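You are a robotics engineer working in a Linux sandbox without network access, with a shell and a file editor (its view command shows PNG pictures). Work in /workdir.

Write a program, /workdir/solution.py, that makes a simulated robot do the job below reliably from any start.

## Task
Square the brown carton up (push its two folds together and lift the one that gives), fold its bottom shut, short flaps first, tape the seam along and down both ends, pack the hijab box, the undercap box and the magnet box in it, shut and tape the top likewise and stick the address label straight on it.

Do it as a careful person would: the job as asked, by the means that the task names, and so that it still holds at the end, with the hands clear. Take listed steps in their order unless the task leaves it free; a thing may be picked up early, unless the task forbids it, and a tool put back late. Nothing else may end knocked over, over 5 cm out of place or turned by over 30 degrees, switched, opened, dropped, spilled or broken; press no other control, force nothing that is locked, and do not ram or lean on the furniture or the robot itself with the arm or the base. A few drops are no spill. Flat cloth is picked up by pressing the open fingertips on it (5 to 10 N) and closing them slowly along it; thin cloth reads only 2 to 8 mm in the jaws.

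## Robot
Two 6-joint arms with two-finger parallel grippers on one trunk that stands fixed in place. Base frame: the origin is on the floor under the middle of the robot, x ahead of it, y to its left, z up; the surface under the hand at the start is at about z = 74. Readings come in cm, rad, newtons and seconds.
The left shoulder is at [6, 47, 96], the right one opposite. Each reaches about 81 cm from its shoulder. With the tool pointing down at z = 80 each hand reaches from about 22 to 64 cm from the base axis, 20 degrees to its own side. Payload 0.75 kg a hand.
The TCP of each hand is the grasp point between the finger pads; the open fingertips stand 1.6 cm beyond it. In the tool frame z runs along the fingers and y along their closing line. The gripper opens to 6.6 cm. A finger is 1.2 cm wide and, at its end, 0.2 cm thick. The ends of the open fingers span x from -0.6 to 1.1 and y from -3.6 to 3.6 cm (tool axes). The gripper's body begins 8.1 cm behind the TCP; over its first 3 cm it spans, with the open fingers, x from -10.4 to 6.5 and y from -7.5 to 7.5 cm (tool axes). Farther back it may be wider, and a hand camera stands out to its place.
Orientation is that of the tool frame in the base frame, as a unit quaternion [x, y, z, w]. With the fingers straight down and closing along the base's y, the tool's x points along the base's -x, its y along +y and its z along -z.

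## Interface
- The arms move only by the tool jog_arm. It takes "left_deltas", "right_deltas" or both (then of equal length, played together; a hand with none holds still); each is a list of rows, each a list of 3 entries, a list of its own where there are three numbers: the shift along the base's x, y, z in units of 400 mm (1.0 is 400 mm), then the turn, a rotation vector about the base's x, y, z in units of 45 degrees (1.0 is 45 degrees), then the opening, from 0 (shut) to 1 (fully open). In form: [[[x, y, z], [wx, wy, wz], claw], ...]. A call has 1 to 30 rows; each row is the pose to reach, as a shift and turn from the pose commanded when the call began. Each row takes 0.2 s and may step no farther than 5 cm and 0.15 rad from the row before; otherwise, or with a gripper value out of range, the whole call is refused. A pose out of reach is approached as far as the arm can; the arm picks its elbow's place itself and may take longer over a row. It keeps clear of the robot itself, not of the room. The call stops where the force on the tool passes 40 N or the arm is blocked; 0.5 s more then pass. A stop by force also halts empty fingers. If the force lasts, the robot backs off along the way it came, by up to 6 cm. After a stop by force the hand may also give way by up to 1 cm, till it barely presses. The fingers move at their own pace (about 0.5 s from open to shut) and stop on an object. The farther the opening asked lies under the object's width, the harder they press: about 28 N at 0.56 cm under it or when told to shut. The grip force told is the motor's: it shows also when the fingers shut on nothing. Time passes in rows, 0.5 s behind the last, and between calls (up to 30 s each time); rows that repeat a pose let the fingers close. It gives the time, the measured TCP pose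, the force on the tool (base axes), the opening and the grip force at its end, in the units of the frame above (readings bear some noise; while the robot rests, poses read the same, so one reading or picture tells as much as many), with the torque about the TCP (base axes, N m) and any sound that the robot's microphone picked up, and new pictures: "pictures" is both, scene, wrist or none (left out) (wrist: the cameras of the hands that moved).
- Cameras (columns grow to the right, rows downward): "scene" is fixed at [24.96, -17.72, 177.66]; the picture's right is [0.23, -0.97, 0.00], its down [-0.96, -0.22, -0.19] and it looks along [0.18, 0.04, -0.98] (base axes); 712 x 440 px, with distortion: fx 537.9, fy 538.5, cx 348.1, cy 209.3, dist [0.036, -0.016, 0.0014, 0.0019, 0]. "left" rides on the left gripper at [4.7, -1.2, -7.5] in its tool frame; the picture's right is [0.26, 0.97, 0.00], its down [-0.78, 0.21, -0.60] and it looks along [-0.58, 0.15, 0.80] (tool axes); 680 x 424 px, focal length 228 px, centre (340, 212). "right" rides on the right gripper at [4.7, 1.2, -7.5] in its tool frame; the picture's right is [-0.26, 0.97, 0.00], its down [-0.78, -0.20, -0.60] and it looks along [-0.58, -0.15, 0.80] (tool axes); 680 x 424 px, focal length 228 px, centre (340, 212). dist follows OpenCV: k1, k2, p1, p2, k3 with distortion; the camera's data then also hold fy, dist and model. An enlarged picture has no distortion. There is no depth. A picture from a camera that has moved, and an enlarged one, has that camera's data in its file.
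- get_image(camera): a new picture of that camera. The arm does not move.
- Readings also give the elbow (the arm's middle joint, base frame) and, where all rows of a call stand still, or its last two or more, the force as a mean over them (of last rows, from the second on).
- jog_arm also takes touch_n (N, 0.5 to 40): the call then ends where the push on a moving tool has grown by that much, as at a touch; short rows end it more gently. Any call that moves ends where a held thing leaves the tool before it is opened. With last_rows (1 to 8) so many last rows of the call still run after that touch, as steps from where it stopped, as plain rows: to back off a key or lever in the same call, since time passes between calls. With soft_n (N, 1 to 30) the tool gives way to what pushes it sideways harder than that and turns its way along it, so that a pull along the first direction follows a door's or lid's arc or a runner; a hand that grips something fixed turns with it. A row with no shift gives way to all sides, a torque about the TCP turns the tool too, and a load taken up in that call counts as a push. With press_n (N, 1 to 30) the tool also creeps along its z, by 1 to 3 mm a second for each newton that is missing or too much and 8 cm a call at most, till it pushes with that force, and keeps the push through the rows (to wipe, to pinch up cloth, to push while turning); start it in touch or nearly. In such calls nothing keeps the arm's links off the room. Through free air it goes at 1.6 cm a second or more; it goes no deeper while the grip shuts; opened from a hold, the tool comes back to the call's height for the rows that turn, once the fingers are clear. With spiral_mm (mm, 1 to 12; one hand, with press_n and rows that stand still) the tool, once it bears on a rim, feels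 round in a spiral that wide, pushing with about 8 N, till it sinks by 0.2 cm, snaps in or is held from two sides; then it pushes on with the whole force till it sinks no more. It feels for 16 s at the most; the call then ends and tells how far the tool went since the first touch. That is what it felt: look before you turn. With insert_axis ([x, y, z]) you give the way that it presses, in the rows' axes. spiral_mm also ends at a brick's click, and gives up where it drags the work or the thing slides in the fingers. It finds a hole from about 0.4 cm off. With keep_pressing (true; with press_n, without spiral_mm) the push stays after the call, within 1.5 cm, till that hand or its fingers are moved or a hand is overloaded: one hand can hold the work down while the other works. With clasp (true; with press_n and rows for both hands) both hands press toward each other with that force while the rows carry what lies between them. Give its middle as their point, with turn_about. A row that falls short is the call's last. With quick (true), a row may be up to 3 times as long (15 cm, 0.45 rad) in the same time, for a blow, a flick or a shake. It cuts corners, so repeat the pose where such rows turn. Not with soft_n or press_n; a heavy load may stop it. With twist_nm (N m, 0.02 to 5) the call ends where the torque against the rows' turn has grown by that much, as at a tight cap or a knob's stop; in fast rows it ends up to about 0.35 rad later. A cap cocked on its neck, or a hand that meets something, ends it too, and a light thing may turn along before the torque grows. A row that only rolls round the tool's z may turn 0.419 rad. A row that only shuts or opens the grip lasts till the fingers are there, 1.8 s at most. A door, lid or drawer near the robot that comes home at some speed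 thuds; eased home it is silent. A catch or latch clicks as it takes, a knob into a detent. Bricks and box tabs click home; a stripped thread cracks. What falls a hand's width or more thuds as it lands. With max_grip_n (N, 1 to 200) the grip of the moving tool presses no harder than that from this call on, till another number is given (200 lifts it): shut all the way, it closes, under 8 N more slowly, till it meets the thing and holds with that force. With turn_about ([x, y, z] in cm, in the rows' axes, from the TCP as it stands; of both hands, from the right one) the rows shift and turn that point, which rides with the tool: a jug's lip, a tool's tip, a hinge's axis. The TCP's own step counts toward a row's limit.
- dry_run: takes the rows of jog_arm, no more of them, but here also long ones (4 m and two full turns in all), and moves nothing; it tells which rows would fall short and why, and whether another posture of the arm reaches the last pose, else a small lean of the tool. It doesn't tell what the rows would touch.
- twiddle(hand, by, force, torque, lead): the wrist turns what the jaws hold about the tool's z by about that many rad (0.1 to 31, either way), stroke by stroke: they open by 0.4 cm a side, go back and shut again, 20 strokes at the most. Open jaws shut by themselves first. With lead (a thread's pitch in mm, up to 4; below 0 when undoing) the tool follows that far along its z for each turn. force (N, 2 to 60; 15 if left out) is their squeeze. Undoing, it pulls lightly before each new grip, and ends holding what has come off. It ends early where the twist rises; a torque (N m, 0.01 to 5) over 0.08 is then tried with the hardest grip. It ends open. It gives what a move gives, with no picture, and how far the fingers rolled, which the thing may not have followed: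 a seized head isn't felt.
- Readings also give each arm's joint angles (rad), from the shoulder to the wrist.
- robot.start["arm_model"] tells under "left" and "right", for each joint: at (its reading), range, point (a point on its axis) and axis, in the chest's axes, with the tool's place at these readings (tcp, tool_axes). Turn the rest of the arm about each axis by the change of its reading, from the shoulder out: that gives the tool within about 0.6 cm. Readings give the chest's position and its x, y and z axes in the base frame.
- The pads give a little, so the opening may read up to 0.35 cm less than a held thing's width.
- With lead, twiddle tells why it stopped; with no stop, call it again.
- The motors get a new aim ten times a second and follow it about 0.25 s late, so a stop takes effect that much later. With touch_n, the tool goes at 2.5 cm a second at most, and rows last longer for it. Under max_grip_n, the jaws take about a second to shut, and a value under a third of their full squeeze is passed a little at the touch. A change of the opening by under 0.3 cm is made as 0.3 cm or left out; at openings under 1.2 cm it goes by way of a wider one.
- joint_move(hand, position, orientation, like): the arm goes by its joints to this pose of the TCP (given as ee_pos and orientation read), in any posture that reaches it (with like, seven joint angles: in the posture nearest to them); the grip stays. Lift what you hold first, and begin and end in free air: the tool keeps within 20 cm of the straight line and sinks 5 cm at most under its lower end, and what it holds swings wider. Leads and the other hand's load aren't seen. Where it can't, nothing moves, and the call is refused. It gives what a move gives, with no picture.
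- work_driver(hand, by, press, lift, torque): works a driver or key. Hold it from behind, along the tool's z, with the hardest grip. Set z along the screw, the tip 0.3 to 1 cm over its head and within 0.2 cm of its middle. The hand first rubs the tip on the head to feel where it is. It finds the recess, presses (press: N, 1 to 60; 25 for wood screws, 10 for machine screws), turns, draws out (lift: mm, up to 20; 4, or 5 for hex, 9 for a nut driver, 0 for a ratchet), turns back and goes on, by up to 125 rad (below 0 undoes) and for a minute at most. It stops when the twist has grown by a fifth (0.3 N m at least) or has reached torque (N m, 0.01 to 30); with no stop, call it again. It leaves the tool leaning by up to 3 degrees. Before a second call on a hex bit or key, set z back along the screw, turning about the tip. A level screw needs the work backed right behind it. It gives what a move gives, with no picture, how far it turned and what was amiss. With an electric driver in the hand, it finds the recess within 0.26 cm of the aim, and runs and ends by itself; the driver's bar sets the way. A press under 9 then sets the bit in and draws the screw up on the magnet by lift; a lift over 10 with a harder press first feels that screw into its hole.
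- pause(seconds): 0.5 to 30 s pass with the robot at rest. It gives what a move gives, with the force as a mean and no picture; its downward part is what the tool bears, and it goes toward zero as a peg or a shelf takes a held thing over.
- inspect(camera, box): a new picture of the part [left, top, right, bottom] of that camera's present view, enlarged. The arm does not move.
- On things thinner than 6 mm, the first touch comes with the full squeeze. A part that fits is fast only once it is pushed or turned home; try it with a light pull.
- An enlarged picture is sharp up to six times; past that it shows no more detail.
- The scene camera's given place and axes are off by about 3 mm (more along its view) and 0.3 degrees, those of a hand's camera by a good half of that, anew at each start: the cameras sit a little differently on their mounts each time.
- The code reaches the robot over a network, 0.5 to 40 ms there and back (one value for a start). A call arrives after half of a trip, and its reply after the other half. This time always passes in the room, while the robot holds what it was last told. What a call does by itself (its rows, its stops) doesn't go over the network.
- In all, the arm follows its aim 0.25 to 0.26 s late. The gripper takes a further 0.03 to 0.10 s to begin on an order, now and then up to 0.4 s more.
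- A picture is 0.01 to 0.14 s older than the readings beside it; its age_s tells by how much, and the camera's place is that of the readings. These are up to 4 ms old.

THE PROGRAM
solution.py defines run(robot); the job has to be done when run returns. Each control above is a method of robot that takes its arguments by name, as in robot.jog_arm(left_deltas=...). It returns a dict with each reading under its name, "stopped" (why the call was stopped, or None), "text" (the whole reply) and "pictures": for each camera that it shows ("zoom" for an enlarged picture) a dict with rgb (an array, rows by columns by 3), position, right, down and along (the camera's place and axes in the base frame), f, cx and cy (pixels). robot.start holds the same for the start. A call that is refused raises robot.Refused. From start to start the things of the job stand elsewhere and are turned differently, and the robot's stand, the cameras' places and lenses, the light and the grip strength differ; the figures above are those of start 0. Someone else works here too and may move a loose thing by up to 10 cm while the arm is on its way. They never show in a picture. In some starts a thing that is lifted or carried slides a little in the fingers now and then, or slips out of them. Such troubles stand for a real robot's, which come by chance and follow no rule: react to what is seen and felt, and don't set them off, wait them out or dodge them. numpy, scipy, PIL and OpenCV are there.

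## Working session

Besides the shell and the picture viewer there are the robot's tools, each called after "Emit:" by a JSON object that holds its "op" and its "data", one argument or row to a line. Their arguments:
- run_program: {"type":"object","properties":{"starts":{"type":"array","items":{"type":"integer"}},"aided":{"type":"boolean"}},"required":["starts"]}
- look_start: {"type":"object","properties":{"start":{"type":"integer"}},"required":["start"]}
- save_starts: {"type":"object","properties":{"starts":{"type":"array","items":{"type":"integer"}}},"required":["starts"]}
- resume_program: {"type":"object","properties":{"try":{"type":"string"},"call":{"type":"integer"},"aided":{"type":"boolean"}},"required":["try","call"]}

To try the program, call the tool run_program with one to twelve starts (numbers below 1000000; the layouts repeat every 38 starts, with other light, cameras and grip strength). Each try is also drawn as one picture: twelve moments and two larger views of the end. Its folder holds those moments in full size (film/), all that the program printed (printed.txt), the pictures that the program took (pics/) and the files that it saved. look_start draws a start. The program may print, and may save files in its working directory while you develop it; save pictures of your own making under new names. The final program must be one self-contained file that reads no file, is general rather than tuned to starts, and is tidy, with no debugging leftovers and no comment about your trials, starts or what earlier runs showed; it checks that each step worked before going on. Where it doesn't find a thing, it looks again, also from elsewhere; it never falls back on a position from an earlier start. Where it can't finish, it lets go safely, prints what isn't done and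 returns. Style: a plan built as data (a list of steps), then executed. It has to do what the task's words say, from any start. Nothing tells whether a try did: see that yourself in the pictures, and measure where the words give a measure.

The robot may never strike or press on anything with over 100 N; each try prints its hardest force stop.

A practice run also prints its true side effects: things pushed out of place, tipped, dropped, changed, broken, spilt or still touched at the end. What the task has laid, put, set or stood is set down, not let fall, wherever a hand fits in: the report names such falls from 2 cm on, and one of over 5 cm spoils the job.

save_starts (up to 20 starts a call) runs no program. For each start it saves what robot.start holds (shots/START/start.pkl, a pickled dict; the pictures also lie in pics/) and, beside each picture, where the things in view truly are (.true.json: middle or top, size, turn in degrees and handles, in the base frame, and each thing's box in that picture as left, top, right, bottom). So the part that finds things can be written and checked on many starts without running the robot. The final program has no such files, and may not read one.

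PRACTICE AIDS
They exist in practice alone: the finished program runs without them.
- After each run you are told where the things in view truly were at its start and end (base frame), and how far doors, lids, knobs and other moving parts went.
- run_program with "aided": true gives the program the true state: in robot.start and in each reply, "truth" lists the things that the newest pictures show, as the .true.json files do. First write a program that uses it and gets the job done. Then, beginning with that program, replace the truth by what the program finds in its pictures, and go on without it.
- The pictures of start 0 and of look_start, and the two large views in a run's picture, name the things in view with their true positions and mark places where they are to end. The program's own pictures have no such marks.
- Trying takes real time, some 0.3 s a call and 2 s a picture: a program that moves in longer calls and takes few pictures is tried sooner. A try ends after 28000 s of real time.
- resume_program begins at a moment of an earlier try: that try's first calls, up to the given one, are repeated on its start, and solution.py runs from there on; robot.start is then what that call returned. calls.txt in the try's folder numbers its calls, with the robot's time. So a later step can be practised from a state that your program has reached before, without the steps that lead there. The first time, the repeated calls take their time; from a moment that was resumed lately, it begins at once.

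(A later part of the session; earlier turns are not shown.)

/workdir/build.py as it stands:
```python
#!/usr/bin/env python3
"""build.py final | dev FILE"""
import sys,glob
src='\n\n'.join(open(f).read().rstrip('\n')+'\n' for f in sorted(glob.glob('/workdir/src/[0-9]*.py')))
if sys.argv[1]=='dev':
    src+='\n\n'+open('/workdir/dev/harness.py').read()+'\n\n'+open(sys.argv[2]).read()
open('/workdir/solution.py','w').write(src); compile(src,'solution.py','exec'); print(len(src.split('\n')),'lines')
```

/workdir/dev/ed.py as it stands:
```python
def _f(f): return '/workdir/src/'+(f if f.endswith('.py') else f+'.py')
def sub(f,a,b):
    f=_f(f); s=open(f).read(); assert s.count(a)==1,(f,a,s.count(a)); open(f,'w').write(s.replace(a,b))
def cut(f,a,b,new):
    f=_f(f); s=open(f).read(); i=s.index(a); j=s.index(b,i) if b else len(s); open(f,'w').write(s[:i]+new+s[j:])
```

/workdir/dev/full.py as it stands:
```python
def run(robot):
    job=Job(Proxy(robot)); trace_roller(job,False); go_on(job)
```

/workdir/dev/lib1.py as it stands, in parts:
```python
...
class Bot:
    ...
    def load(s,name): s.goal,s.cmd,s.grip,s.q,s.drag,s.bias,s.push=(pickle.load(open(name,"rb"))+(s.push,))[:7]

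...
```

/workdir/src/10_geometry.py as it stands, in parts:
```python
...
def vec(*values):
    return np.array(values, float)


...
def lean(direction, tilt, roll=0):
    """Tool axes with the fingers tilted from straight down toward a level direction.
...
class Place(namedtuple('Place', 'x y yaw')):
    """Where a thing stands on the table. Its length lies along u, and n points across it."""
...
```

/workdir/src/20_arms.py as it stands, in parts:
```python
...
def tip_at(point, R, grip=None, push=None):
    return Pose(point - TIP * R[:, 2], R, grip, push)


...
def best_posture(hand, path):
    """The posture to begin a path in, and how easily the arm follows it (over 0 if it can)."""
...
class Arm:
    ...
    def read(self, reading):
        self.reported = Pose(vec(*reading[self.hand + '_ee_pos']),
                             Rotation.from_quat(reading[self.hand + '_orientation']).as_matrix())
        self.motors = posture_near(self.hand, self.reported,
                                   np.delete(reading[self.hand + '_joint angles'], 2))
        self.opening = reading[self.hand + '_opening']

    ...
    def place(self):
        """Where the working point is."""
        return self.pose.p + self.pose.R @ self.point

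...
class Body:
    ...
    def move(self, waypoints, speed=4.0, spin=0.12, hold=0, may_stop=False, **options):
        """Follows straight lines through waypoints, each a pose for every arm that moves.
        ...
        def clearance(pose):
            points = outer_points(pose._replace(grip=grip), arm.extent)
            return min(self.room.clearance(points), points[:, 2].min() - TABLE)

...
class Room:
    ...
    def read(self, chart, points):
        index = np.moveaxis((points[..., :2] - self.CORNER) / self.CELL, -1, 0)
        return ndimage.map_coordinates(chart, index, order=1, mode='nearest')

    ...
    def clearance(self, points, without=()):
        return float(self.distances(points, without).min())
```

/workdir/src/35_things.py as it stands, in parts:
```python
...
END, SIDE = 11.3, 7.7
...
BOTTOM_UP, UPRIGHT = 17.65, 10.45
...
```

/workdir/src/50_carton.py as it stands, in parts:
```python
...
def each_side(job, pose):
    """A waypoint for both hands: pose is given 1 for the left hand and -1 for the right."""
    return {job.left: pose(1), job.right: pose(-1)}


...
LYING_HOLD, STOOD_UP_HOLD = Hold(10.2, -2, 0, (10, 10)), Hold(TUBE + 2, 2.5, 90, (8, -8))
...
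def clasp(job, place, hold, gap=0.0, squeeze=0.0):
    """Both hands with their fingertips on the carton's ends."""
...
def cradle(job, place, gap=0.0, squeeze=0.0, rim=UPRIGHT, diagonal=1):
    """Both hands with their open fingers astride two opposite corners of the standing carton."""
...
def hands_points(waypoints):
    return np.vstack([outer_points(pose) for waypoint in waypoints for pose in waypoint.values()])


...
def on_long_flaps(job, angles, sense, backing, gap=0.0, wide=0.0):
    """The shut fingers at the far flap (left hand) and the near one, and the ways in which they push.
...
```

```bash
cd /workdir; ./gt 184 2 60 110; grep "gun hold" runs/184*/log.txt
```

```text
308 [15.5 0 1] -32 0 at [15.3 0.3 0.7] F [-0.4 0.9 0.8] TRUE ([15.1 0.3 -0] -32 2) | 130 93 [-4.4 20.6 74.9 48
311 [14.7 0 -4.5] -32 0 at [14.9 -0 -4.2] F [0.1 0.6 1.3] TRUE ([14.7 0.8 -4.9] -31 2) | 129 93 [-3.3 21.8 82.
313 [12.5 0 -4.2] -32 3.5 at [12.8 0.3 -3.9] F [5.5 -0.2 4.8] pry 1 TRUE ([12.9 1.1 -4.9] -30 3) rip | 126 94 
315 [12.5 0 -3.2] -32 3.1 at [12.4 0.1 -2.7] F [4.4 0.4 3.8] pry 2 TRUE ([13 1.1 -4] -28 3) rip | 126 94 [-1.9
317 [12.5 0 -1.4] -32 3.1 at [12.5 -0 -1] F [4.7 0.3 4] pry 3 TRUE ([12.9 1.1 -2.1] -28 4) | 126 94 [-1.8 16.7
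319 [12.8 0.3 3] -28 0 at [12.2 0.4 3.8] F [0.4 0.2 2.1] TRUE ([12.7 1.8 3] -26 12) rip | 109 102 [-3.5 7.6 89
321 [8.3 0.6 3] 0 0 at [9.1 0.2 2.7] F [-0.1 0.8 0.3] TRUE ([9.7 0.8 2] 3 10) | 20 99 [24.4 -13.7 104.7 15.9 4
323 [8.3 0.6 3] 0 0 at [8.5 0.6 3.1] F [0.1 2.8 -1.9] TRUE ([9.2 1 2.4] 4 10) | 20 100 [26.2 -13.9 104.5 13.9 
325 [8.3 0.6 1.7] 3 6.5 at [9 0.1 2] F [0.1 -0.3 5.6] TRUE ([9.4 0.6 1.4] 7 9) rip | 2 99 [30 -15.1 107.3 5.5 
327 [8.3 0.6 1.7] 3 9.7 at [9.1 -0.6 1.6] F [0.2 -0.6 7] TRUE ([9.4 0.2 1.4] 8 9) | 1 99 [30.7 -15.5 107.2 3.9
329 [8.3 0.6 1.7] 3 9.9 at [9 -0.5 1.7] F [0.5 -1.7 9.5] TRUE ([9.3 0.3 1.4] 8 10) | 0 99 [31.2 -15.6 107.4 3.
331 [8.3 0.6 1.7] 3 7.9 at [8.9 -0.4 1.7] F [0.9 -0.7 7.4] TRUE ([9.3 0.3 1.3] 9 9) | 0 99 [31.9 -15.9 107.8 1
333 [5.5 0.3 1.7] 3 8 at [5.5 -0.3 1.7] F [0.8 -0.2 8.1] TRUE ([6 0.4 1.4] 9 10) rip | 1 100 [38.6 -16.8 108.9
335 [2.8 0.1 1.7] 3 7.4 at [2.8 -0.8 1.7] F [0.8 -0.6 7.5] TRUE ([3.3 -0.1 1.4] 8 10) rip | 1 100 [44.2 -17.4 
341 [0 0 1.7] 3 7.4 at [-0.1 -0.5 1.7] F [0.8 -0.9 8.6] TRUE ([0.5 0.1 1.4] 8 10) rip | 1 100 [50.1 -16.5 108.
343 [-3 -0.1 1.7] 3 6.3 at [-3.4 -0.3 1.7] F [0.6 -0.3 6.8] TRUE ([-2.5 0.4 1.4] 8 10) rip | 3 100 [56 -15.1 1
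345 [-6.1 -0.2 1.7] 3 7 at [-6.2 -0.4 1.7] F [0.7 -0.8 7.9] TRUE ([-5.4 0.3 1.4] 8 10) rip | 3 100 [61.7 -13.7
347 [-9.1 -0.3 1.7] 3 6.4 at [-9.4 -0.5 1.7] F [0.4 -0.4 7.7] TRUE ([-8.6 0.3 1.3] 8 10) rip | 4 100 [67.2 -11
349 [-10.3 -0.3 1.7] 3 4.7 at [-10.3 -0.4 1.7] F [0.8 -0.9 6.3] TRUE ([-9.5 0.2 1.4] 8 10) | 3 100 [68.9 -10.7
351 [-11.3 -0.3 1.7] 3 4.7 at [-11.2 -0.3 1.7] F [0.9 -0.6 5.2] TRUE ([-10.5 0.3 1.4] 8 10) | 3 100 [70.4 -9.8
353 [-12.3 -0.3 1.7] 3 4.7 at [-13 -1.1 0.6] F [0.4 -1.3 5.4] TRUE ([-12.2 -0.3 0.2] 8 9) | 0 99 [72.5 -8.1 10
355 [-14 0 3] 10 0 at [-12.2 -0.2 2.7] F [0 0.4 3.2] TRUE ([-12.3 0.7 2.2] 15 1) | -46 90 [74.3 6 78 -30.7 71.
357 [-14 0 2] 50 0 at [-12.3 0.1 3.1] F [-0.7 1.2 2.1] TRUE ([-12.5 0.3 2.9] 55 0) | -48 91 [93.7 39.1 47.8 -6
359 [-14 0 2] 50 0 at [-13.5 0.1 2.3] F [-0.6 1.3 2.1] TRUE ([-13.8 0.1 2] 55 -1) | -48 91 [94.6 42.2 44 -63.9
361 [-14 0 2] 50 0 at [-13.8 0 2.1] F [-0.5 1.2 2.1] TRUE ([-14.1 0.2 1.8] 55 0) | -48 91 [94.8 43 43.1 -63.9 
363 [-14 0 -2.5] 56 0 at [-14.2 -0 -2.3] F [-0.2 0.7 2.1] TRUE ([-14.3 0.2 -2.4] 61 -1) | -49 91 [96.2 50.4 42
365 [-12.5 0 -2.5] 56 3.8 at [-11.8 0.5 -3] F [-5.4 0.4 3.5] pry -4 TRUE ([-12.4 0.6 -3.4] 57 1) rip | -47 91 
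367 [-12.5 0 -4] 55 3.4 at [-11.7 0.3 -3.7] F [-6.2 0.4 4.1] pry -5 TRUE ([-12.4 0.7 -3.8] 56 0) | -46 92 [94.
369 [-12.5 0 -5.2] 53 3.4 at [-11.4 0 -4.9] F [-6.4 0 4.6] pry -5 TRUE ([-12.2 0.8 -4.9] 54 -2) rip | -45 92 [
371 [-12.5 0 -5.7] 46 3.4 at [-12 0 -5.7] F [-7.7 -0.7 6.6] pry -5 TRUE ([-12.5 1.1 -6.2] 46 0) | -44 92 [91.6
373 [-12.5 0 -6] 39 3.4 at [-11.5 0.1 -6] F [-6.9 -1.3 8.5] pry -5 TRUE ([-12.3 1 -6.5] 40 -1) snap | -43 92 [
375 [-14 0.1 -6] 39 0 at [-11.9 -0.4 -6.7] F [-0.4 0.3 3.2] pry -5 TRUE ([-13 0.6 -7.3] 40 -4) | -47 90 [87.9 
 tape ######################################## ........................................
 tape end #################### ............####.... ############
 tape end #################### ................#### ############
   gun hold True [0.6, 0.0, 1.2] -8.2 2.17
   gun hold True [0.5, 0.0, 1.1] -6.5 2.17
   gun hold True [0.6, 0.0, 1.0] -6.1 2.17
   gun hold True [0.6, 0.0, 1.0] -5.4 2.17
```

```bash
cd /workdir; cp -r src src_bak13; sed -n 1,400p src/50_carton.py
```

```text
# --------------------------------------------------------------------------------------------
# Making up the carton
# --------------------------------------------------------------------------------------------

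SQUARE_ANGLES = range(60, 121, 3)
MOVABLE = ['carton'] + [box.name for box in BOXES]
FOLD_GRIP = 0.6
FOLDED_ANGLE, OVERBENT_ANGLE = 44, 155
OUTER_FINGER, INNER_FINGER = (vec(0, side * FOLD_GRIP * OPENING / 2, TIP) for side in (-1, 1))


def each_side(job, pose):
    """A waypoint for both hands: pose is given 1 for the left hand and -1 for the right."""
    return {job.left: pose(1), job.right: pose(-1)}


def lifted(waypoint, height):
    return {arm: moved(pose, height * Z) for arm, pose in waypoint.items()}


def note_carton(job, place, height):
    job.carton = place
    half = SIDE - FLAP * sin_cos(min(job.flaps.near, job.flaps.far, 0))[0] if job.rim else TUBE
    job.room.blocks['carton'] = Block(place, 2 * END, 2 * half, height)


def find_lying_carton(job):
    place, angle = job.find('squared carton', lambda view: fit_lying_carton(
        view, job.carton, 8, SQUARE_ANGLES), job.carton.at(up=8), 19)
    note_carton(job, place.shifted(WIDTH / 2 * sin_cos(angle)[1]), WIDTH + 0.5)
    job.carton_view = job.found_in
    return angle


def find_carton(job, expected=None):
    """Finds the standing carton and how its flaps stand."""
    def fit(view):
        fits = (fit_standing_carton(view, job.rim, job.carton, expected or job.flaps, reach) for reach in (11, 22))
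        return next(filter(None, fits), None)

    place, job.flaps = job.find('carton', fit, job.carton.at(up=job.rim - 3), 18)
    note_carton(job, place, job.rim + FLAP * max(sin_cos(angle)[1] for angle in job.flaps[:4]))
    job.carton_view = job.found_in


def confirm_carton(job):
    """Makes sure that nobody has moved the squared carton while the hands were on their way."""
    faces = standing_carton(job.rim, job.flaps) if job.rim else lying_carton(90)
    edges = Edges(job.look()).without_robot()
    seen, score = edges.fit(faces, job.carton, 10, 20)
    here = edges.fit(faces, job.carton, 0.8, 2)[1]
    log('   confirm', rnd(job.carton.local(seen.at())), round(seen.yaw - job.carton.yaw), round(score, 2), round(here, 2))
    if (not seen.near(job.carton, 1.5, 4) and score > 1.12 * here
            and edges.novelty(Edges(job.carton_view), faces, seen) > 0.06):
        raise Trouble('the carton is no longer where it was')


def squaring_poses(job, place):
    """The left fingers as a stop at one fold, and the outer right finger behind the other."""
    lifter = lean(-place.u, 20, 90)
    behind = place.at(LENGTH / 2 + WIDTH + 1.8, -1)
    return {job.left: tip_at(place.at(-LENGTH / 2 - 1.7, -1), lean(place.u, 36, -90), 0),
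            job.right: Pose(behind - lifter @ OUTER_FINGER, lifter, FOLD_GRIP)}


# Where both hands hold the carton's ends: how high and how far across, how far they are rolled
# about its length, and how far each is tilted about the line through its fingertips.
# The fingertips bear the carton's weight only at tilts up to about 15 degrees.
Hold = namedtuple('Hold', 'up across roll tilts')
LYING_HOLD, STOOD_UP_HOLD = Hold(10.2, -2, 0, (10, 10)), Hold(TUBE + 2, 2.5, 90, (8, -8))
FLIP_HOLD, FLIPPED_HOLD = Hold(11, 0, 188, (-11, -11)), Hold(6.85, 0, 8, (11, 11))
SHIFTING_HOLD = Hold(14.5, 0, 90, (13, -13))


def clasp(job, place, hold, gap=0.0, squeeze=0.0):
    """Both hands with their fingertips on the carton's ends."""
    def pose(side):
        way = side * place.u
        R = turn(-place.u, hold.roll) @ lean(way, 90 - hold.tilts[side < 0])
        return tip_at(place.at(0, hold.across, hold.up) - (END + 0.05 + gap) * way, R, 0.6, squeeze * way)

    return each_side(job, pose)


def cradle(job, place, gap=0.0, squeeze=0.0, rim=UPRIGHT, diagonal=1):
    """Both hands with their open fingers astride two opposite corners of the standing carton."""
    def pose(side):
        middle, way = place.at(up=rim - 3.45), side * unit(place.u - diagonal * place.n)
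        corner = middle - side * (END * place.u - diagonal * SIDE * place.n)
        return tip_at(corner + (1.9 - gap) * way, lean(way, 50), 0.7, squeeze * unit(middle - corner))

    return each_side(job, pose)


def flat_points(place):
    along = (-LENGTH / 2, LENGTH / 2 + WIDTH)
    return place.world(grid(along, (-TUBE, TUBE), 1, 1.5).reshape(-1, 3))


def hands_points(waypoints):
    return np.vstack([outer_points(pose) for waypoint in waypoints for pose in waypoint.values()])


def squaring_points(job, place):
    """The low points that the carton and the hands take up while it is squared and picked up."""
    hands = [squaring_poses(job, place)] + [clasp(job, place, LYING_HOLD, gap) for gap in (0, 2)]
    leaning = np.vstack([grid((-LENGTH / 2 - up,) * 2, (-TUBE, TUBE), up, 1.5)[0] for up in range(9)])
    return np.vstack([flat_points(place), hands_points(hands), place.world(leaning)])


def squaring_place(job):
    def merit(place):
        room = job.room.clearance(squaring_points(job, place), MOVABLE)
        return min(1.0, room), place.x, min(2.0, room), -abs(place.y - min(job.carton.y, -13))

    return max((Place(max(x, job.room.edge + 9), y, -90) for x in (40, 38, 36) for y in range(-17, -5)),
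               key=merit)


def floor_points(place):
    return place.world(grid((-END - 1.5, END + 1.5), (-SIDE - 1.5, SIDE + 1.5), 1, 1.5).reshape(-1, 3))


def bottom_up_place(upright):
    """The place for work on the bottom that goes with a place for work on the upright carton."""
    return Place(upright.x, min(upright.y, -6), -52)


def working_place(job):
    return job.standing if job.rim == UPRIGHT else bottom_up_place(job.standing)


def standing_points(job, place):
    """The low points that the standing carton takes up, and the hands that shift it."""
    return np.vstack([floor_points(place), floor_points(bottom_up_place(place)),
                      floor_points(taping_place(job)),
                      hands_points([cradle(job, place, 2)])])


def flipping_points(job, place):
    """The low points that the carton and the hands take up while it is turned over."""
    hands = [clasp(job, place, hold, gap) for hold in (FLIP_HOLD, FLIPPED_HOLD) for gap in (0, 2)]
    return np.vstack([floor_points(place), hands_points(hands)])


def roomiest(job, places, points, enough):
    """Those of the places whose points keep that clear of the fixed things, or come nearest to it."""
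    room = [min(enough, job.room.clearance(points(job, place), MOVABLE)) for place in places]
    return [place for place, clearance in zip(places, room) if clearance > max(room) - 0.3]


def standing_places(job):
    """Places where both arms can work on the upright carton, the best first."""
    return roomiest(job, [Place(max(x, job.room.edge + 7), y, yaw)
                          for x, y, yaw in ((37, -4, -49), (37, -6, -50), (36, -8, -51))], standing_points, 0)


def flipping_places(job, room):
    """Places where both arms can turn the carton over and then shift it, the best first."""
    places = [Place(max(x, job.room.edge + 8), y, -73)
              for x, y in ((41, -10), (39, -13), (37, -16), (42, -7), (42, -4))]
    return roomiest(job, [place for place in places if slack('left', cradle(job, place)[job.left]) > 4],
                    flipping_points, room)


# Where the left and the right fingertips may bear on the flat carton to slide it, the best first.
SLIDING_POINTS = [((-6, -3.5), (17, 3)), ((-3, -7), (15, 6)), ((2, -9), (13, 9))]


def sliding_poses(job, points, place, up=1.1, push=0):
    """The hands with their fingertips on those points of the flat carton that are not None."""
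    leans = lean(heading(-80), 36, -90), lean(heading(75), 15)
    return {arm: tip_at(place.at(*point, up), R, 0, -push * Z)
            for arm, point, R in zip(job.body.arms, points, leans) if point}


def next_slide(job, start, goal):
    """Where the hands bear for a slide, and its end. The right hand alone brings it within reach."""
    def usable(points, place):
        left, right = sliding_poses(job, points, place).values()
        return (slack('left', left) > 5.5 and job.room.clearance(outer_points(left), MOVABLE) > 1
                and min(left.p[0], right.p[0]) > max(job.room.edge + 4, 30))

    towards = unit(goal.at() - start.at() + 4 * Y)
    for distance, share, points in itertools.product(range(20), (1, 0.7, 0.4), SLIDING_POINTS):
        place = Place(*(start.at() + distance * towards)[:2], start.yaw)
        end = goal if share == 1 else place.toward(goal, share)
        if usable(points, place) and usable(points, end):
            if distance:
                return (None, (WIDTH / 2, 0)), Place(*(place.at() + 2 * towards)[:2], start.yaw)
            return points, end
    return SLIDING_POINTS[0], goal


def aimed_off(aim, goal, reached):
    """Where to aim next for a goal, after aiming like this has brought a thing that far."""
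    return Place(*(aim + np.clip(np.subtract(goal, reached), (-1, -1, -5), (1, 1, 5))))


def slide_flat_carton(job):
    """Slides the flat carton under the fingertips to where both hands can work on it."""
    body, goal, aim = job.body, job.squaring, job.squaring
    find_flat_carton(job)
    for _ in range(7):
        start = job.carton
        if start.near(goal, 1.5, 5):
            return
        points, end = next_slide(job, start, aim)
        hands = partial(sliding_poses, job, points)
        body.travel([hands(start, 5), hands(end)])
        body.settle(*hands(start))
        seen = fit_flat_carton(job.look(), start, 2, 5)
        stayed = seen and seen.near(start, 1.2, 3)
        if stayed:
            body.move([hands(start), hands(start, push=6)], speed=1)
            body.move([hands(start.toward(end, share), push=6) for share in np.linspace(0.2, 1, 5)],
                      speed=1, spin=0.05)
            body.move([hands(end), hands(end, 8)], speed=2)
        find_flat_carton(job)
        if stayed and end is aim:
            aim = aimed_off(aim, goal, job.carton)
    if not job.carton.near(goal, 2.5, 7):
        raise Trouble('the flat carton does not slide into place')


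def on_arc(hinge, u, angle, radius=WIDTH):
    sin, cos = sin_cos(angle)
    return hinge + radius * (cos * u + sin * Z)


def raise_fold(job, finger_height):
    """Pushes the two folds together and lifts the right one until the carton is square.

    Gives the hinge that the fold turns about, or None if the carton stayed flat.
    """
    body, left, right, u = job.body, job.left, job.right, job.carton.u
    down = squaring_poses(job, job.carton)
    body.travel([lifted(down, 7), down])
    body.move([lifted(down, 1.5)])
    body.settle(left, right)
    seen = fit_flat_carton(job.look(), job.carton, 2, 5)
    if not seen or not seen.near(job.carton, 0.7, 2.5):
        body.move([lifted(down, 8)])
        return None
    right.point = OUTER_FINGER
    body.move([lifted(down, 0.9)], speed=0.6)
    body.touch_down(body.arms, 1.75, 0.25)
    body.move([{left: Pose(left.pose.p - 0.3 * Z), right: Pose(right.pose.p + finger_height * Z)}],
              speed=0.7)
    for _ in range(4):
        body.shift(right, -0.81 * u)
        body.level(right)
    body.shift(right, -1.8 * u, speed=0.7)
    hinge = right.place() - WIDTH * u - 0.52 * Z

    def arc(angle, inward, ahead=0.5):
        return right.at(on_arc(hinge, u, angle, WIDTH - inward) - ahead * u, down[right].R)

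    body.go(right, arc(14, 1.8, 0), arc(14, 0, 4), speed=0.6)
    body.go(right, arc(25, 2.8), arc(40, 2.2), arc(55, 1.6), speed=1.2)
    seen = fit_lying_carton(job.zoom(job.carton.at(4, 0, 6), 22), job.carton, 2, range(2, 80, 4))
    if seen and seen[1] > 30:
        body.go(right, arc(65, 1.4), arc(75, 1.3), arc(86, 1.3), speed=1.2)
        return hinge
    body.go(right, arc(40, 1), arc(20, 0), arc(10, -1), arc(10, -3), speed=1.2)
    body.move([lifted(down, 8)], speed=2)
    right.empty()
    return None


def bend_past_square(job, hinge):
    """Rolls the right hand out of the fold onto the top wall, and leans the carton over with it."""
    body, left, right, place = job.body, job.left, job.right, job.carton
    fold, stop, u = right.place(), left.goal.p, place.u
    angle = math.degrees(math.acos((fold - hinge) @ u / WIDTH))
    body.go(right, right.at(fold, turn(place.n, 6) @ lean(place.n, 0), push=-4 * u - 6 * Z), spin=0.06)
    right.point = INNER_FINGER
    hinge = fold - FOLD_GRIP * OPENING * u + 0.3 * Z - on_arc(ZERO, u, angle)

    def on_top(angle, down, ahead=0.0):
        return right.at(on_arc(hinge, u, angle), turn(place.n, -10) @ lean(place.n, 18),
                        push=-ahead * u - down * Z)

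    body.go(right, on_top(angle, 12, 4), spin=0.06)
    body.go(left, Pose(stop - 2 * u + Z), Pose(stop - 14 * u + 14 * Z))
    body.go(right, on_top(92, 12, 4), on_top(102, 11, 2.5), on_top(112, 9.5, 1), on_top(123, 8),
            on_top(135, 7), speed=1.2)
    body.wait(30)
    body.go(right, on_top(122, 5), on_top(110, 3), on_top(98, 2), on_top(92, 0), speed=1.2)
    body.shift(right, 6 * Z, speed=2)
    right.empty()


def square_up(job):
    for finger_height in (0.88, 0.8, 0.96, 0.88, 0.72, 1.04):
        slide_flat_carton(job)
        hinge = raise_fold(job, finger_height)
        if hinge is not None:
            break
    else:
        raise Trouble('the flat carton does not open')
    bend_past_square(job, hinge)
    note_carton(job, job.carton, WIDTH + 0.5)
    if abs(find_lying_carton(job) - 90) > 13:
        raise Trouble('the carton does not stay square')


def move_carton(job, stages, force):
    """Squeezes the carton between both hands and takes it through the stages.

    Each stage gives the hands' poses for a gap to the carton or a squeeze on it.
    """
    body, first, last = job.body, stages[0], stages[-1]
    spread = job.rim and min(job.flaps.near, job.flaps.far) < -15
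    approach = [lifted(first(9), 12), first(9), first(2)] if spread else [lifted(first(4), 16), first(2)]
    retreat = [last(9), lifted(last(9), 12)] if spread else [lifted(last(3.5), 2), lifted(last(4.5), 16)]
    way = first(0, 1)[job.left].push
    body.travel(approach + [stage() for stage in stages])
    confirm_carton(job)
    body.move(approach[1:])
    body.settle(job.left, job.right)
    body.move([first()], speed=1)
    squeeze = force
    for _ in range(4):
        body.move([first(0, squeeze)], speed=1)
        # The softer an arm is, the better it tells the force.
        missing = force - np.average([-job.left.force() @ way, job.right.force() @ way],
                                     weights=[arm.give(way) ** 2 for arm in body.arms])
        log('   squeeze', round(squeeze, 1), 'missing', round(missing, 1), 'F', rnd(job.left.force()), rnd(job.right.force()), 'lag', rnd([job.left.lag() @ way, -job.right.lag() @ way]), 'give', round(job.left.give(way), 2), round(job.right.give(way), 2))
        squeeze = float(np.clip(squeeze + 1.1 * missing, force - 4, force + 6))
        if abs(missing) < 1:
            break
    if abs(missing) > 3:
        body.move(approach[::-1], speed=2)
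        raise Trouble('the hands do not get hold of the carton')
    body.move([stage(0, squeeze) for stage in stages[:-1]], speed=2)
    body.move([last(0, squeeze), last(), last(2)], speed=1)
    body.move(retreat, speed=3, may_stop=True)


def carry_carton(job, stages, force):
    """Carries the carton by its ends through places, each with its hold."""
    move_carton(job, [partial(clasp, job, *stage) for stage in stages], force)


def raised(hold, height):
    return hold._replace(up=hold.up + height)


def place_to_clasp(job, hold, planned):
    """The carton's place, or one a little nearer to the planned one if the hands need that room."""
    across = np.clip(job.carton.local(planned.at())[1], -1, 1)
    yaw = job.carton.yaw + np.clip(planned.yaw - job.carton.yaw, -5, 5)
    nearer = job.carton.shifted(0, across)._replace(yaw=yaw)
    return max((job.carton.toward(nearer, share) for share in (0, 0.5, 1)), key=lambda place: min(
        1.0, job.room.clearance(hands_points([clasp(job, place, hold, gap) for gap in (0, 2, 4)]), ['carton'])))


def rolling_hold(job, place):
    """A hold high enough for the carton's outer edge to swing clear of all things as it is stood up."""
    radius = math.hypot(TUBE - LYING_HOLD.across, LYING_HOLD.up)
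    arc = vec(*((along, radius * cos - 1, -radius * sin) for along in np.linspace(-END, END, 9)
                for sin, cos in map(sin_cos, range(30, 101, 7))))
    return max((raised(STOOD_UP_HOLD, height) for height in (5.5, 7.5, 9.5, 12)), key=lambda hold: min(
        1.5, job.room.clearance(place.world(arc + hold.up * Z), ['carton'])))


def stand_bottom_up(job):
    """Lifts the squared carton by its ends and stands it on its open top flaps."""
    job.rim = None
    find_lying_carton(job)
    start, goal = place_to_clasp(job, LYING_HOLD, job.squaring), working_place(job)
    over = goal._replace(yaw=start.yaw)
    high = rolling_hold(job, over)
    stages = [(start, LYING_HOLD), (start, LYING_HOLD._replace(up=high.up))]
    stages += [(over, Hold(high.up, 2.5 * roll / 45 - 2.5, roll, (10 - roll / 9,) * 2))
               for roll in range(0, 91, 10)]
    stages += [(over.toward(goal, share), high._replace(tilts=(8 * share, -8 * share)))
               for share in np.linspace(0.1, 1, 10)]
    carry_carton(job, stages + [(goal, raised(STOOD_UP_HOLD, up)) for up in (2, -0.2)], 5)
    job.rim, job.flaps = BOTTOM_UP, OPEN
    note_carton(job, goal, 2 * TUBE)
    find_carton(job)


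def shifting_options(job, end):
    """The stages of each way to bring the carton to a place: lifted by its ends, or slid by its corners.

    Pressed at its corners, a carton with no flap folded would collapse.
    """
    way = [job.carton.toward(end, share) for share in np.linspace(0, 1, 7)]
    slid = [[partial(cradle, job, place, rim=job.rim, diagonal=diagonal) for place in way] for diagonal in (1, -1)]
    if job.rim == UPRIGHT:
        return slid + [[partial(clasp, job, place, FLIPPED_HOLD) for place in way]]
    stages = [(way[0], SHIFTING_HOLD), *((place, raised(SHIFTING_HOLD, 1.5)) for place in way), (end, SHIFTING_HOLD)]
    return [[partial(clasp, job, *stage) for stage in stages]] + (slid if job.flaps.left > 45 else [])


def next_shift(job, goal):
    """The stages and the end of the longest shift toward a goal that the arms can make."""
```

```bash
cd /workdir; ./lg 174_start26 190 | sed -n '/>> 2/,$p' | head -40
```

```text
>> 2 square the carton up call 125 t=200
   flat [49 -8.2 -79.6] TRUE None
   flat [49.1 -8.4 -79.3] TRUE None
   flat [45.4 -6.5 -87.2] TRUE None
   flat [45.4 -6.5 -87.5] TRUE None
   lying ([46.4 -4.1 -87] 46) TRUE None {lw: 48 rw: 48 bw: 132} None
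   lying ([46.5 -7.6 -84.4] 93) TRUE None {rbf: 0 rw: 93 bw: 87} None
>> 3 stand the carton bottom up call 169 t=298
   lying ([46.4 -7.7 -84.3] 93) TRUE None {rbf: 0 rw: 93 bw: 87} None
   confirm [-0.4 0.5 0] 0 0.54 0.51
   squeeze 5 missing 0.3 F [0.3 4.2 -0.9] [1.5 -4.9 -0.7] lag [0 0.4] give 0.2 0.3
   !! call 181  right hand out of reach approached as far as the arm can: row 7 (row 7: joint 2 at its end (1 is at the shoulder); short by 0.5 cm and 0 rad)
   !! call 182  right hand out of reach approached as far as the arm can: row 1 (row 1: joint 2 at its end (1 is at the shoulder); short by 1.3 cm and 0.017 rad)
XX call 182 Trouble(the arm stopped (a pose was out of reach)) move:436 < move_carton:1696 < carry_carton:1702 < stand_bottom_up:1739
   lying None TRUE [41.6 -4.5 -51] {fbf: 1 rw: 81 lw: 81 ftf: 1} (86.6 90)
   lying None TRUE [41.6 -4.5 -51] {fbf: 1 rw: 81 lw: 81 ftf: 1} (86.6 90)
   lying None TRUE [41.3 -3.8 -49] {fbf: 3 rw: 78 bw: 102 lw: 78} (86.7 90)
   lying None TRUE [41.9 -3.1 -48] {rbf: 0 rw: 80 fbf: 1 bw: 100 lw: 80 btf: 1} (86.6 90)
   lying None TRUE [41.9 -3.1 -48] {fbf: 1 lw: 80 bw: 100 rw: 80 ltf: 1 btf: 1} (86.6 90)
XX call 200 Trouble(the squared carton is not to be seen) find:1190 < find_lying_carton:1387 < stand_bottom_up:1730
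   lying None TRUE [41.9 -3.1 -48] {fbf: 1 rw: 80 lw: 80} (86.6 90)
   lying None TRUE [41.9 -3.1 -48] {fbf: 1 rw: 80 lw: 80} (86.6 90)
   lying None TRUE [41.9 -3.1 -48] {fbf: 1 rw: 80 bw: 100 lw: 80 btf: 1} (86.6 90)
   lying None TRUE [43.5 -6.8 -35] {rbf: -1 fbf: 1 rw: 80 bw: 100 lw: 80 btf: 1} (86.6 90)
   lying None TRUE [43.5 -6.8 -35] {lbf: 0 fbf: 1 lw: 80 bw: 100 rbf: -1 ltf: 1 rw: 80 btf: 1} (86.6 90)
XX call 214 Trouble(the squared carton is not to be seen) find:1190 < find_lying_carton:1387 < stand_bottom_up:1730
   lying None TRUE [43.5 -6.8 -35] {fbf: 1 rbf: -1 rw: 80 lw: 80} (86.6 90)
   lying None TRUE [43.5 -6.8 -35] {fbf: 1 rbf: -1 rw: 80 lw: 80} (86.6 90)
   lying None TRUE [43.5 -6.5 -34] {fbf: 5 rbf: -1 lw: 80 rw: 80 bw: 100 ftf: -1 ltf: 1} (86.6 90)
   lying None TRUE [48.4 -10 -23] {fbf: 0 rbf: -1 rw: 90 lw: 90 bw: 90 ltf: 1} (86.6 90)
   lying None TRUE [48.4 -10 -23] {lbf: 0 lw: 90 bw: 90 ltf: 1 rbf: -1 btf: 1 rw: 90} (86.6 90)
XX call 228 Trouble(the squared carton is not to be seen) find:1190 < find_lying_carton:1387 < stand_bottom_up:1730
END [stand the carton bottom up] 431.7
```

```bash
cd /workdir; sed -n 400,576p src/50_carton.py; sed -n 98,150p src/35_things.py
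```

```text
    """The stages and the end of the longest shift toward a goal that the arms can make."""
    def ease(stages):
        waypoints = [stages[0](4)] + [stage() for stage in stages]
        room = job.room.clearance(hands_points(waypoints), ['carton']) + 1.5
        return min(room / 10, *(best_posture(arm.hand, [waypoint[arm] for waypoint in waypoints])[1]
                                for arm in job.body.arms))

    options = [(stages, end) for end in (job.carton.toward(goal, share) for share in (1, 0.6, 0.3))
               for stages in shifting_options(job, end)]
    return max(options, key=lambda option: min(-0.02, ease(option[0])))


def shift_carton(job, goal, distance=2.0, angle=3.5):
    """Brings the standing carton to a place, unless it is near enough."""
    aim = goal
    find_carton(job)
    for _ in range(4):
        if job.carton.near(goal, distance, angle):
            return
        stages, end = next_shift(job, aim)
        move_carton(job, stages, 4 if stages[0].func is cradle else 5)
        note_carton(job, end, job.room.blocks['carton'].height)
        find_carton(job)
        if end.near(aim, 0.1, 0.1):
            aim = aimed_off(aim, goal, job.carton)
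    if not job.carton.near(goal, distance + 1, angle + 3):
        raise Trouble('the carton does not come to its place')


def turn_over(job):
    """Lifts the carton by its ends and turns it from its top flaps onto its taped bottom."""
    job.rim, job.flaps, goal = BOTTOM_UP, SHUT, job.flipping
    shift_carton(job, goal)
    start = place_to_clasp(job, FLIP_HOLD, goal)
    stages = [(start.toward(goal, share), Hold(18.5, 0, 188 - 180 * share, (-11 * sin_cos(180 * share)[1],) * 2))
              for share in np.linspace(0, 1, 19)]
    carry_carton(job, [(start, FLIP_HOLD)] + stages + [(goal, raised(FLIPPED_HOLD, up)) for up in (2, -0.4)], 7)
    job.rim, job.flaps = UPRIGHT, OPEN
    note_carton(job, goal, UPRIGHT + FLAP)
    find_carton(job)


def fold_short_flaps(job):
    """Folds both short flaps in and pinches each against its wall, so that they stay down."""
    shift_carton(job, working_place(job), 3, 6)
    body, place, hinge = job.body, job.carton, job.rim - 0.35

    def at(inward, up, push_in=0, push_down=0, grip=1.0):
        def pose(side):
            way = side * place.u
            return tip_at(place.at(0, 3, hinge + up) + (inward - END + 0.2) * way, lean(place.n, 20),
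                          grip, push_in * way - push_down * Z)
        return each_side(job, pose)

    body.travel([at(-7, 10), at(1.4, -2.8)])
    confirm_carton(job)
    body.move([at(-7, 6)])
    body.settle(job.left, job.right)
    body.move([at(-4.5, 5.7), at(-3.4, 5.5, 2), at(-1, 4.5, 2, 2), at(1, 2.7, 1, 3),
               at(1.6, 0.5, 0, 3), at(1.4, -2.8, 0, 3)], speed=1.5)
    spans = {arm: min(OPENING, 0.55 + (TABLE + hinge + 0.4 - arm.place()[2])
                      * math.tan(math.radians(180 - OVERBENT_ANGLE))) for arm in body.arms}
    body.move([{arm: at(span / 2 - 0.2, -2.8, 0, 2, 1 + (span / OPENING - 1) * share)[arm]
                for arm, span in spans.items()} for share in (0.3, 0.6, 1)], hold=4, may_stop=True)
    body.wait(10)
    body.move([at(1.2, -2.8)], hold=2, may_stop=True)
    body.move([at(1.2, 2), at(-5, 11)], speed=2)
    find_carton(job, job.flaps._replace(right=85, left=85, shear=0))
    if min(job.flaps.left, job.flaps.right) < 60:
        raise Trouble('the short flaps do not stay down')


def on_long_flaps(job, angles, sense, backing, gap=0.0, wide=0.0):
    """The shut fingers at the far flap (left hand) and the near one, and the ways in which they push.

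    sense is 1 to fold the flaps in and -1 to spread them. wide takes the hands farther apart.
    A hand that is backing stays by the crease, where its push does not turn the flap.
    """
    place = job.carton

    def pose(side):
        angle = angles[int(side < 0)]
        radius = np.interp(angle, (-20, 0, 35, 55, 90), (5.6, 5.9, 5.9, 5.1, 5.6)) if sense > 0 else 5.6
        if backing[int(side < 0)]:
            angle, radius = (angle, 2.0) if angle < 20 else (0, -1.5)
        inward, (sin, cos) = -side * place.n, sin_cos(angle)
        along, way = sin * inward + cos * Z, sense * (cos * inward - sin * Z)
        swing, tilt, offset = (-30, 55 - 9 * max(sin, 0), 0.7 + 0.4 * sense) if side > 0 else (115, 35, 0)
        hinge = place.at(offset, 0, job.rim) - (SIDE - wide * min(sin, 0)) * inward
        tip = hinge + radius * along - (gap + 0.15 + 0.45 * cos) * way
        return tip_at(tip, lean(heading(place.yaw + swing), tilt, -90 * side), 0, way)

    return each_side(job, pose)


def pushing(waypoint, forces):
    return {arm: pose._replace(push=force * pose.push) for (arm, pose), force in zip(waypoint.items(), forces)}


def turn_long_flaps(job, first, last, sense):
    """Turns the flaps, pushing as hard as it takes to keep up with them. Tells whether they gave way."""
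    body, spans = job.body, np.abs(last - first)
    forces = np.full(2, 4.0)
    for turned in (12, *np.linspace(21, spans.max(), int(spans.max() / 14))):
        angles = first + sense * np.minimum(turned, spans)
        waypoint = on_long_flaps(job, angles, sense, spans == 0)
        # The flatter a flap lies, the less backing its push needs.
        most = np.where(spans, 11, np.interp(angles[spans.argmax()], (35, 50, 85), (11, 6.5, 0)))
        for _ in range(5):
            forces = np.clip(forces, 0, most)
            if not body.move([pushing(waypoint, forces)], speed=1.5, may_stop=True):
                return False
            lags = vec(*((pose.p - arm.pose.p) @ pose.push for arm, pose in waypoint.items()))
            forces += np.clip(0.8 * lags / [arm.give(pose.push) for arm, pose in waypoint.items()], -2.5, 2.5)
            if all((lags < 0.5) | (forces > most + 0.5)):
                break
        if lags.sum() > 3:
            return False
    return True


def bend_long_flaps(job, first, last, rest):
    """Takes the far flap and the near one from their first angles to their last ones.

    The hand at a flap that stays keeps the carton from sliding. The others leave at the angle rest.
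    Tells whether the flaps gave way.
    """
    body, backing, sense = job.body, first == last, np.sign(sum(last - first))
    rest = np.where(backing, first, rest)

    def beside(angles, gap=0.0, wide=0.0):
        return pushing(on_long_flaps(job, angles, sense, backing, gap, wide), (0, 0))

    entry = [lifted(beside(first, 3.5, 3), 6), beside(first, 3.5, 3), beside(first, 3.5)]
    body.travel(entry + [beside(first), beside(last)])
    confirm_carton(job)
    body.move(entry[1:])
    body.settle(job.left, job.right)
    body.move([beside(first, 0.3)], speed=1.5)
    if not turn_long_flaps(job, first, last, sense):
        body.move([{arm: Pose(arm.pose.p + Z, push=ZERO) for arm in body.arms}, entry[0]], speed=1.5)
        return False
    body.wait(10)
    leaving = [beside(angles, gap) for angles, gap in zip(np.linspace(last, rest, 7), np.linspace(0, 1, 7))]
    for arms in ([job.left], [job.right]) if sense > 0 else [body.arms]:
        body.move([{arm: waypoint[arm] for arm in arms} for waypoint in leaving + [lifted(beside(rest, 1.5), 6)]],
                  speed=1.5)
    return True


def fold_long_flaps(job):
    """Folds the long flaps in: together if they are spread, else one after the other.

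    A fresh crease gives all at once, which would leave a push on the other flap with no backing.
    """
    shift_carton(job, working_place(job), 3, 5)
    spread = max(job.flaps.far, job.flaps.near) < -20
    for folding in [(True, True)] if spread else [(True, False), (False, True)]:
        first = vec(job.flaps.far, job.flaps.near)
        if first[list(folding)].min() >= FOLDED_ANGLE:
            continue
        gave = bend_long_flaps(job, first, np.where(folding, 90, first), 20)
        far, near = np.where(folding, AJAR.far, first)
        find_carton(job, job.flaps._replace(far=far, near=near) if gave else None)
        if not gave and max(job.flaps.near, job.flaps.far) < 15:
            fold_short_flaps(job)
        if not gave or vec(job.flaps.far, job.flaps.near)[list(folding)].min() < FOLDED_ANGLE:
            raise Trouble('the long flaps do not fold down')


def spread_long_flaps(job):
    """Bends the long flaps outward, so that the hand that packs fits between them."""
    shift_carton(job, job.standing)
    bend_long_flaps(job, np.minimum((job.flaps.far, job.flaps.near), 0), vec(-66, -74), -10)
    find_carton(job, Flaps(-SPREAD, 0, -SPREAD, 0))
    if max(job.flaps.near, job.flaps.far) > -20:
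        raise Trouble('the long flaps do not stay spread')


def spot_box(view, box):
    length, width, height = box.size
    fits = [fit_box(view, box, guess, 3, 90)
            for guess in blobs(view, box.colour, height, length * width, ((22, 70), (-45, 48)))]
    fits = [fit for fit in fits if fit]
    return max(fits, key=lambda fit: fit[1])[0] if fits else None


def fit_flat_carton(view, guess, reach, swing):
    place, score = Edges(view).fit(flat_carton(), guess, reach, swing)
    return place if score > 0.38 else None


def fit_lying_carton(view, guess, reach, angles):
    """The place of the lying carton and the angle of its short walls, or None."""
    edges, angle, place = Edges(view), angles[len(angles) // 2], guess
    for _ in range(3):
        place, _ = edges.fit(lying_carton(angle), place, reach, 3 * reach)
        options = [(place.shifted(share * WIDTH * (sin_cos(angle)[1] - sin_cos(other)[1])), other)
                   for other in angles for share in (0, 0.5, 1)]
        place, angle = max(options, key=lambda option: edges.evidence(lying_carton(option[1]), option[0]))
        reach = 1
    return (place, angle) if edges.evidence(lying_carton(angle), place) > 18 else None


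def fit_standing_carton(view, rim, guess, expected, reach):
    """The place of the standing carton and the angles of its flaps, or None."""
    edges = Edges(view)

    def merit(flaps, place):
        surprise = sum(min(abs(a - b) / 10, 4) for a, b in zip(flaps[:4], expected))
        return edges.evidence(standing_carton(rim, flaps), place) - surprise

    def fit(flaps, place, reach):
        place, _ = edges.fit(standing_carton(rim, flaps), place, reach, 2.5 * reach)
        return merit(flaps, place), place, flaps

    loose = rim == BOTTOM_UP and expected.left < 45
    _, place, flaps = max(fit(expected._replace(shear=shear), guess, reach)
                          for shear in ((-24, -16, -8, 0, 8, 16, 24) if loose else (0,)))
    for name in () if expected == SHUT else ('near', 'far', 'right', 'left'):
        options = [flaps] + [flaps._replace(**{name: angle}) for angle in range(-90, 91, 6)]
        flaps = max(options, key=lambda option: merit(option, place))
    evidence, place, flaps = fit(flaps, place, 1)
    return (place, flaps) if evidence > 26 else None


def fit_gun(view, guess, reach, swing):
    place, score = Edges(view, RED).fit(lying_gun(), guess, reach, swing)
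    return place if score > 0.38 else None
```

```bash
cd /workdir; cat > dev/t96.py <<'E'
import sys,glob,pickle,numpy as np,cv2
src='\n\n'.join(open(f).read() for f in sorted(glob.glob('/workdir/src/[0-9]*.py'))); log=lambda *a:None; rnd=lambda x:x; exec(src)
class U(pickle.Unpickler):
    def persistent_load(s,n): return globals().get(n) or type(n,(),{})
job=U(open('/workdir/runs/174_start26/state_s3.pkl','rb')).load()[1]
print(job.standing,job.flipping,job.squaring,job.room.edge,job.label,{b.name:np.round(p,1) for b,p in job.boxes.items()})
def ease(ws): return ' '.join(f'{best_posture(a.hand,[w[a] for w in ws])[1]:5.2f}' for a in job.body.arms)
def short(place,rim):
    def at(inward,up): return each_side(job,lambda side:tip_at(place.at(0,3,rim-.35+up)+(inward-END+.2)*side*place.u,lean(place.n,20),1))
    return [at(-7,10),at(-7,6),at(1.4,-2.8)]
for rim in(BOTTOM_UP,UPRIGHT):
  job.rim=rim
  for P in [(37,-6,-52),(37,-4,-49),(42,-4,-49),(42,-6,-52),(42,-9,-52),(42,-9,-56),(42,-6,-60),(41,-8,-55),(40,-6,-52),(40,-8,-54),(42,-12,-55)]:
    p=job.carton=Place(*P); b=np.array([False,False])
    lf=[on_long_flaps(job,vec(a,a),1,b,g) for a,g in((0,3.5),(0,0),(45,0),(90,0))]
    sp=[on_long_flaps(job,vec(a,a),-1,b,g) for a,g in((0,3.5),(0,0),(-70,0))]
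    h=[clasp(job,p,STOOD_UP_HOLD,g) for g in(0,2,3.5)] if rim==BOTTOM_UP else [cradle(job,p,g) for g in(0,2,4)]
    print(P,'hold',ease(h),'short',ease(short(p,rim)),'long',ease(lf),'spread',ease(sp) if rim==UPRIGHT else '','room',round(job.room.clearance(hands_points(h+lf),['carton']),1))
E
python dev/t96.py
```

```text
Place(x=42.0, y=-4, yaw=-49) Place(x=43.0, y=-4, yaw=-73) Place(x=44.0, y=-6, yaw=-90) 35.0 Place(x=np.float64(63.154727793696274), y=np.float64(29.474212034383953), yaw=np.float64(-36.50780348633862)) {'hijab box': array([ 54.7,  17.8, 150.4]), 'undercap box': array([40.3, 32.2, 91.6]), 'magnet box': array([  48.5,   27.2, -148.7])}
(37, -6, -52) hold  0.31  0.07 short  0.29  0.48 long  0.41  0.28 spread  room 0.7
(37, -4, -49) hold  0.26 -0.02 short  0.43  0.31 long  0.35  0.32 spread  room -0.4
(42, -4, -49) hold  0.34 -0.47 short  0.21 -0.07 long  0.46  0.39 spread  room 0.7
(42, -6, -52) hold  0.39 -0.25 short  0.07  0.10 long  0.29  0.36 spread  room 0.7
(42, -9, -52) hold  0.46 -0.20 short -0.19  0.23 long  0.13  0.35 spread  room 0.7
(42, -9, -56) hold  0.46 -0.01 short -0.15  0.34 long -0.04  0.31 spread  room 1.1
(42, -6, -60) hold  0.41  0.06 short  0.14  0.33 long -0.04  0.31 spread  room 3.3
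(41, -8, -55) hold  0.42 -0.00 short -0.03  0.35 long  0.14  0.31 spread  room 0.7
(40, -6, -52) hold  0.36 -0.06 short  0.16  0.26 long  0.45  0.33 spread  room 0.7
(40, -8, -54) hold  0.41  0.02 short  0.01  0.40 long  0.26  0.30 spread  room 0.7
(42, -12, -55) hold  0.47 -0.02 short -0.42  0.42 long -0.17  0.32 spread  room 0.7
(37, -6, -52) hold  0.55  0.48 short  0.37  0.44 long  0.30  0.08 spread  0.33 -0.00 room 7.5
(37, -4, -49) hold  0.52  0.55 short  0.42  0.49 long  0.24  0.12 spread  0.29  0.03 room 6.5
(42, -4, -49) hold  0.53  0.59 short  0.33  0.21 long  0.34  0.21 spread  0.37  0.11 room 5.3
(42, -6, -52) hold  0.48  0.58 short  0.19  0.39 long  0.37  0.17 spread  0.36  0.07 room 4.5
(42, -9, -52) hold  0.44  0.59 short -0.07  0.49 long  0.26  0.16 spread  0.30  0.09 room 4.7
(42, -9, -56) hold  0.40  0.54 short -0.03  0.47 long  0.10  0.12 spread  0.16  0.03 room 4.2
(42, -6, -60) hold  0.39  0.47 short  0.26  0.51 long  0.09  0.10 spread  0.15  0.01 room 3.6
(41, -8, -55) hold  0.44  0.53 short  0.09  0.47 long  0.28  0.11 spread  0.30  0.02 room 4.2
(40, -6, -52) hold  0.52  0.56 short  0.28  0.49 long  0.36  0.13 spread  0.38  0.04 room 5.8
(40, -8, -54) hold  0.47  0.52 short  0.13  0.46 long  0.35  0.10 spread  0.35  0.02 room 5.1
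(42, -12, -55) hold  0.36  0.53 short -0.31  0.44 long -0.04  0.13 spread  0.03  0.07 room 5.3
```

View /workdir/runs/174_start26/film/00_0s.png

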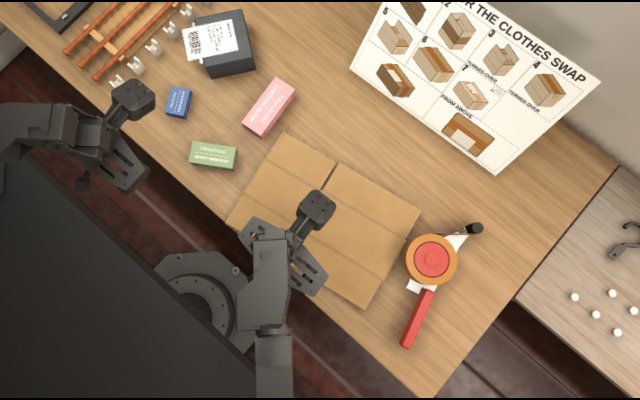

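```bash
cd /workdir/dev; python - <<'E'
from ed import *
sub('50_carton',"    return Place(upright.x, min(upright.y, -6), -52)\n","    return Place(upright.x, min(upright.y, -6), np.interp(upright.x, (37, 42), (-52, -58)))\n")
sub('50_carton',"""    body.move([last(0, squeeze), last(), last(2)], speed=1)
""","""    if not body.move([last(0, squeeze), last(), last(2)], speed=1, may_stop=True):
        body.move([last(2)], speed=1, may_stop=True)
""")
E
cd ..; python build.py dev dev/full.py
```

```text
3143 lines
```

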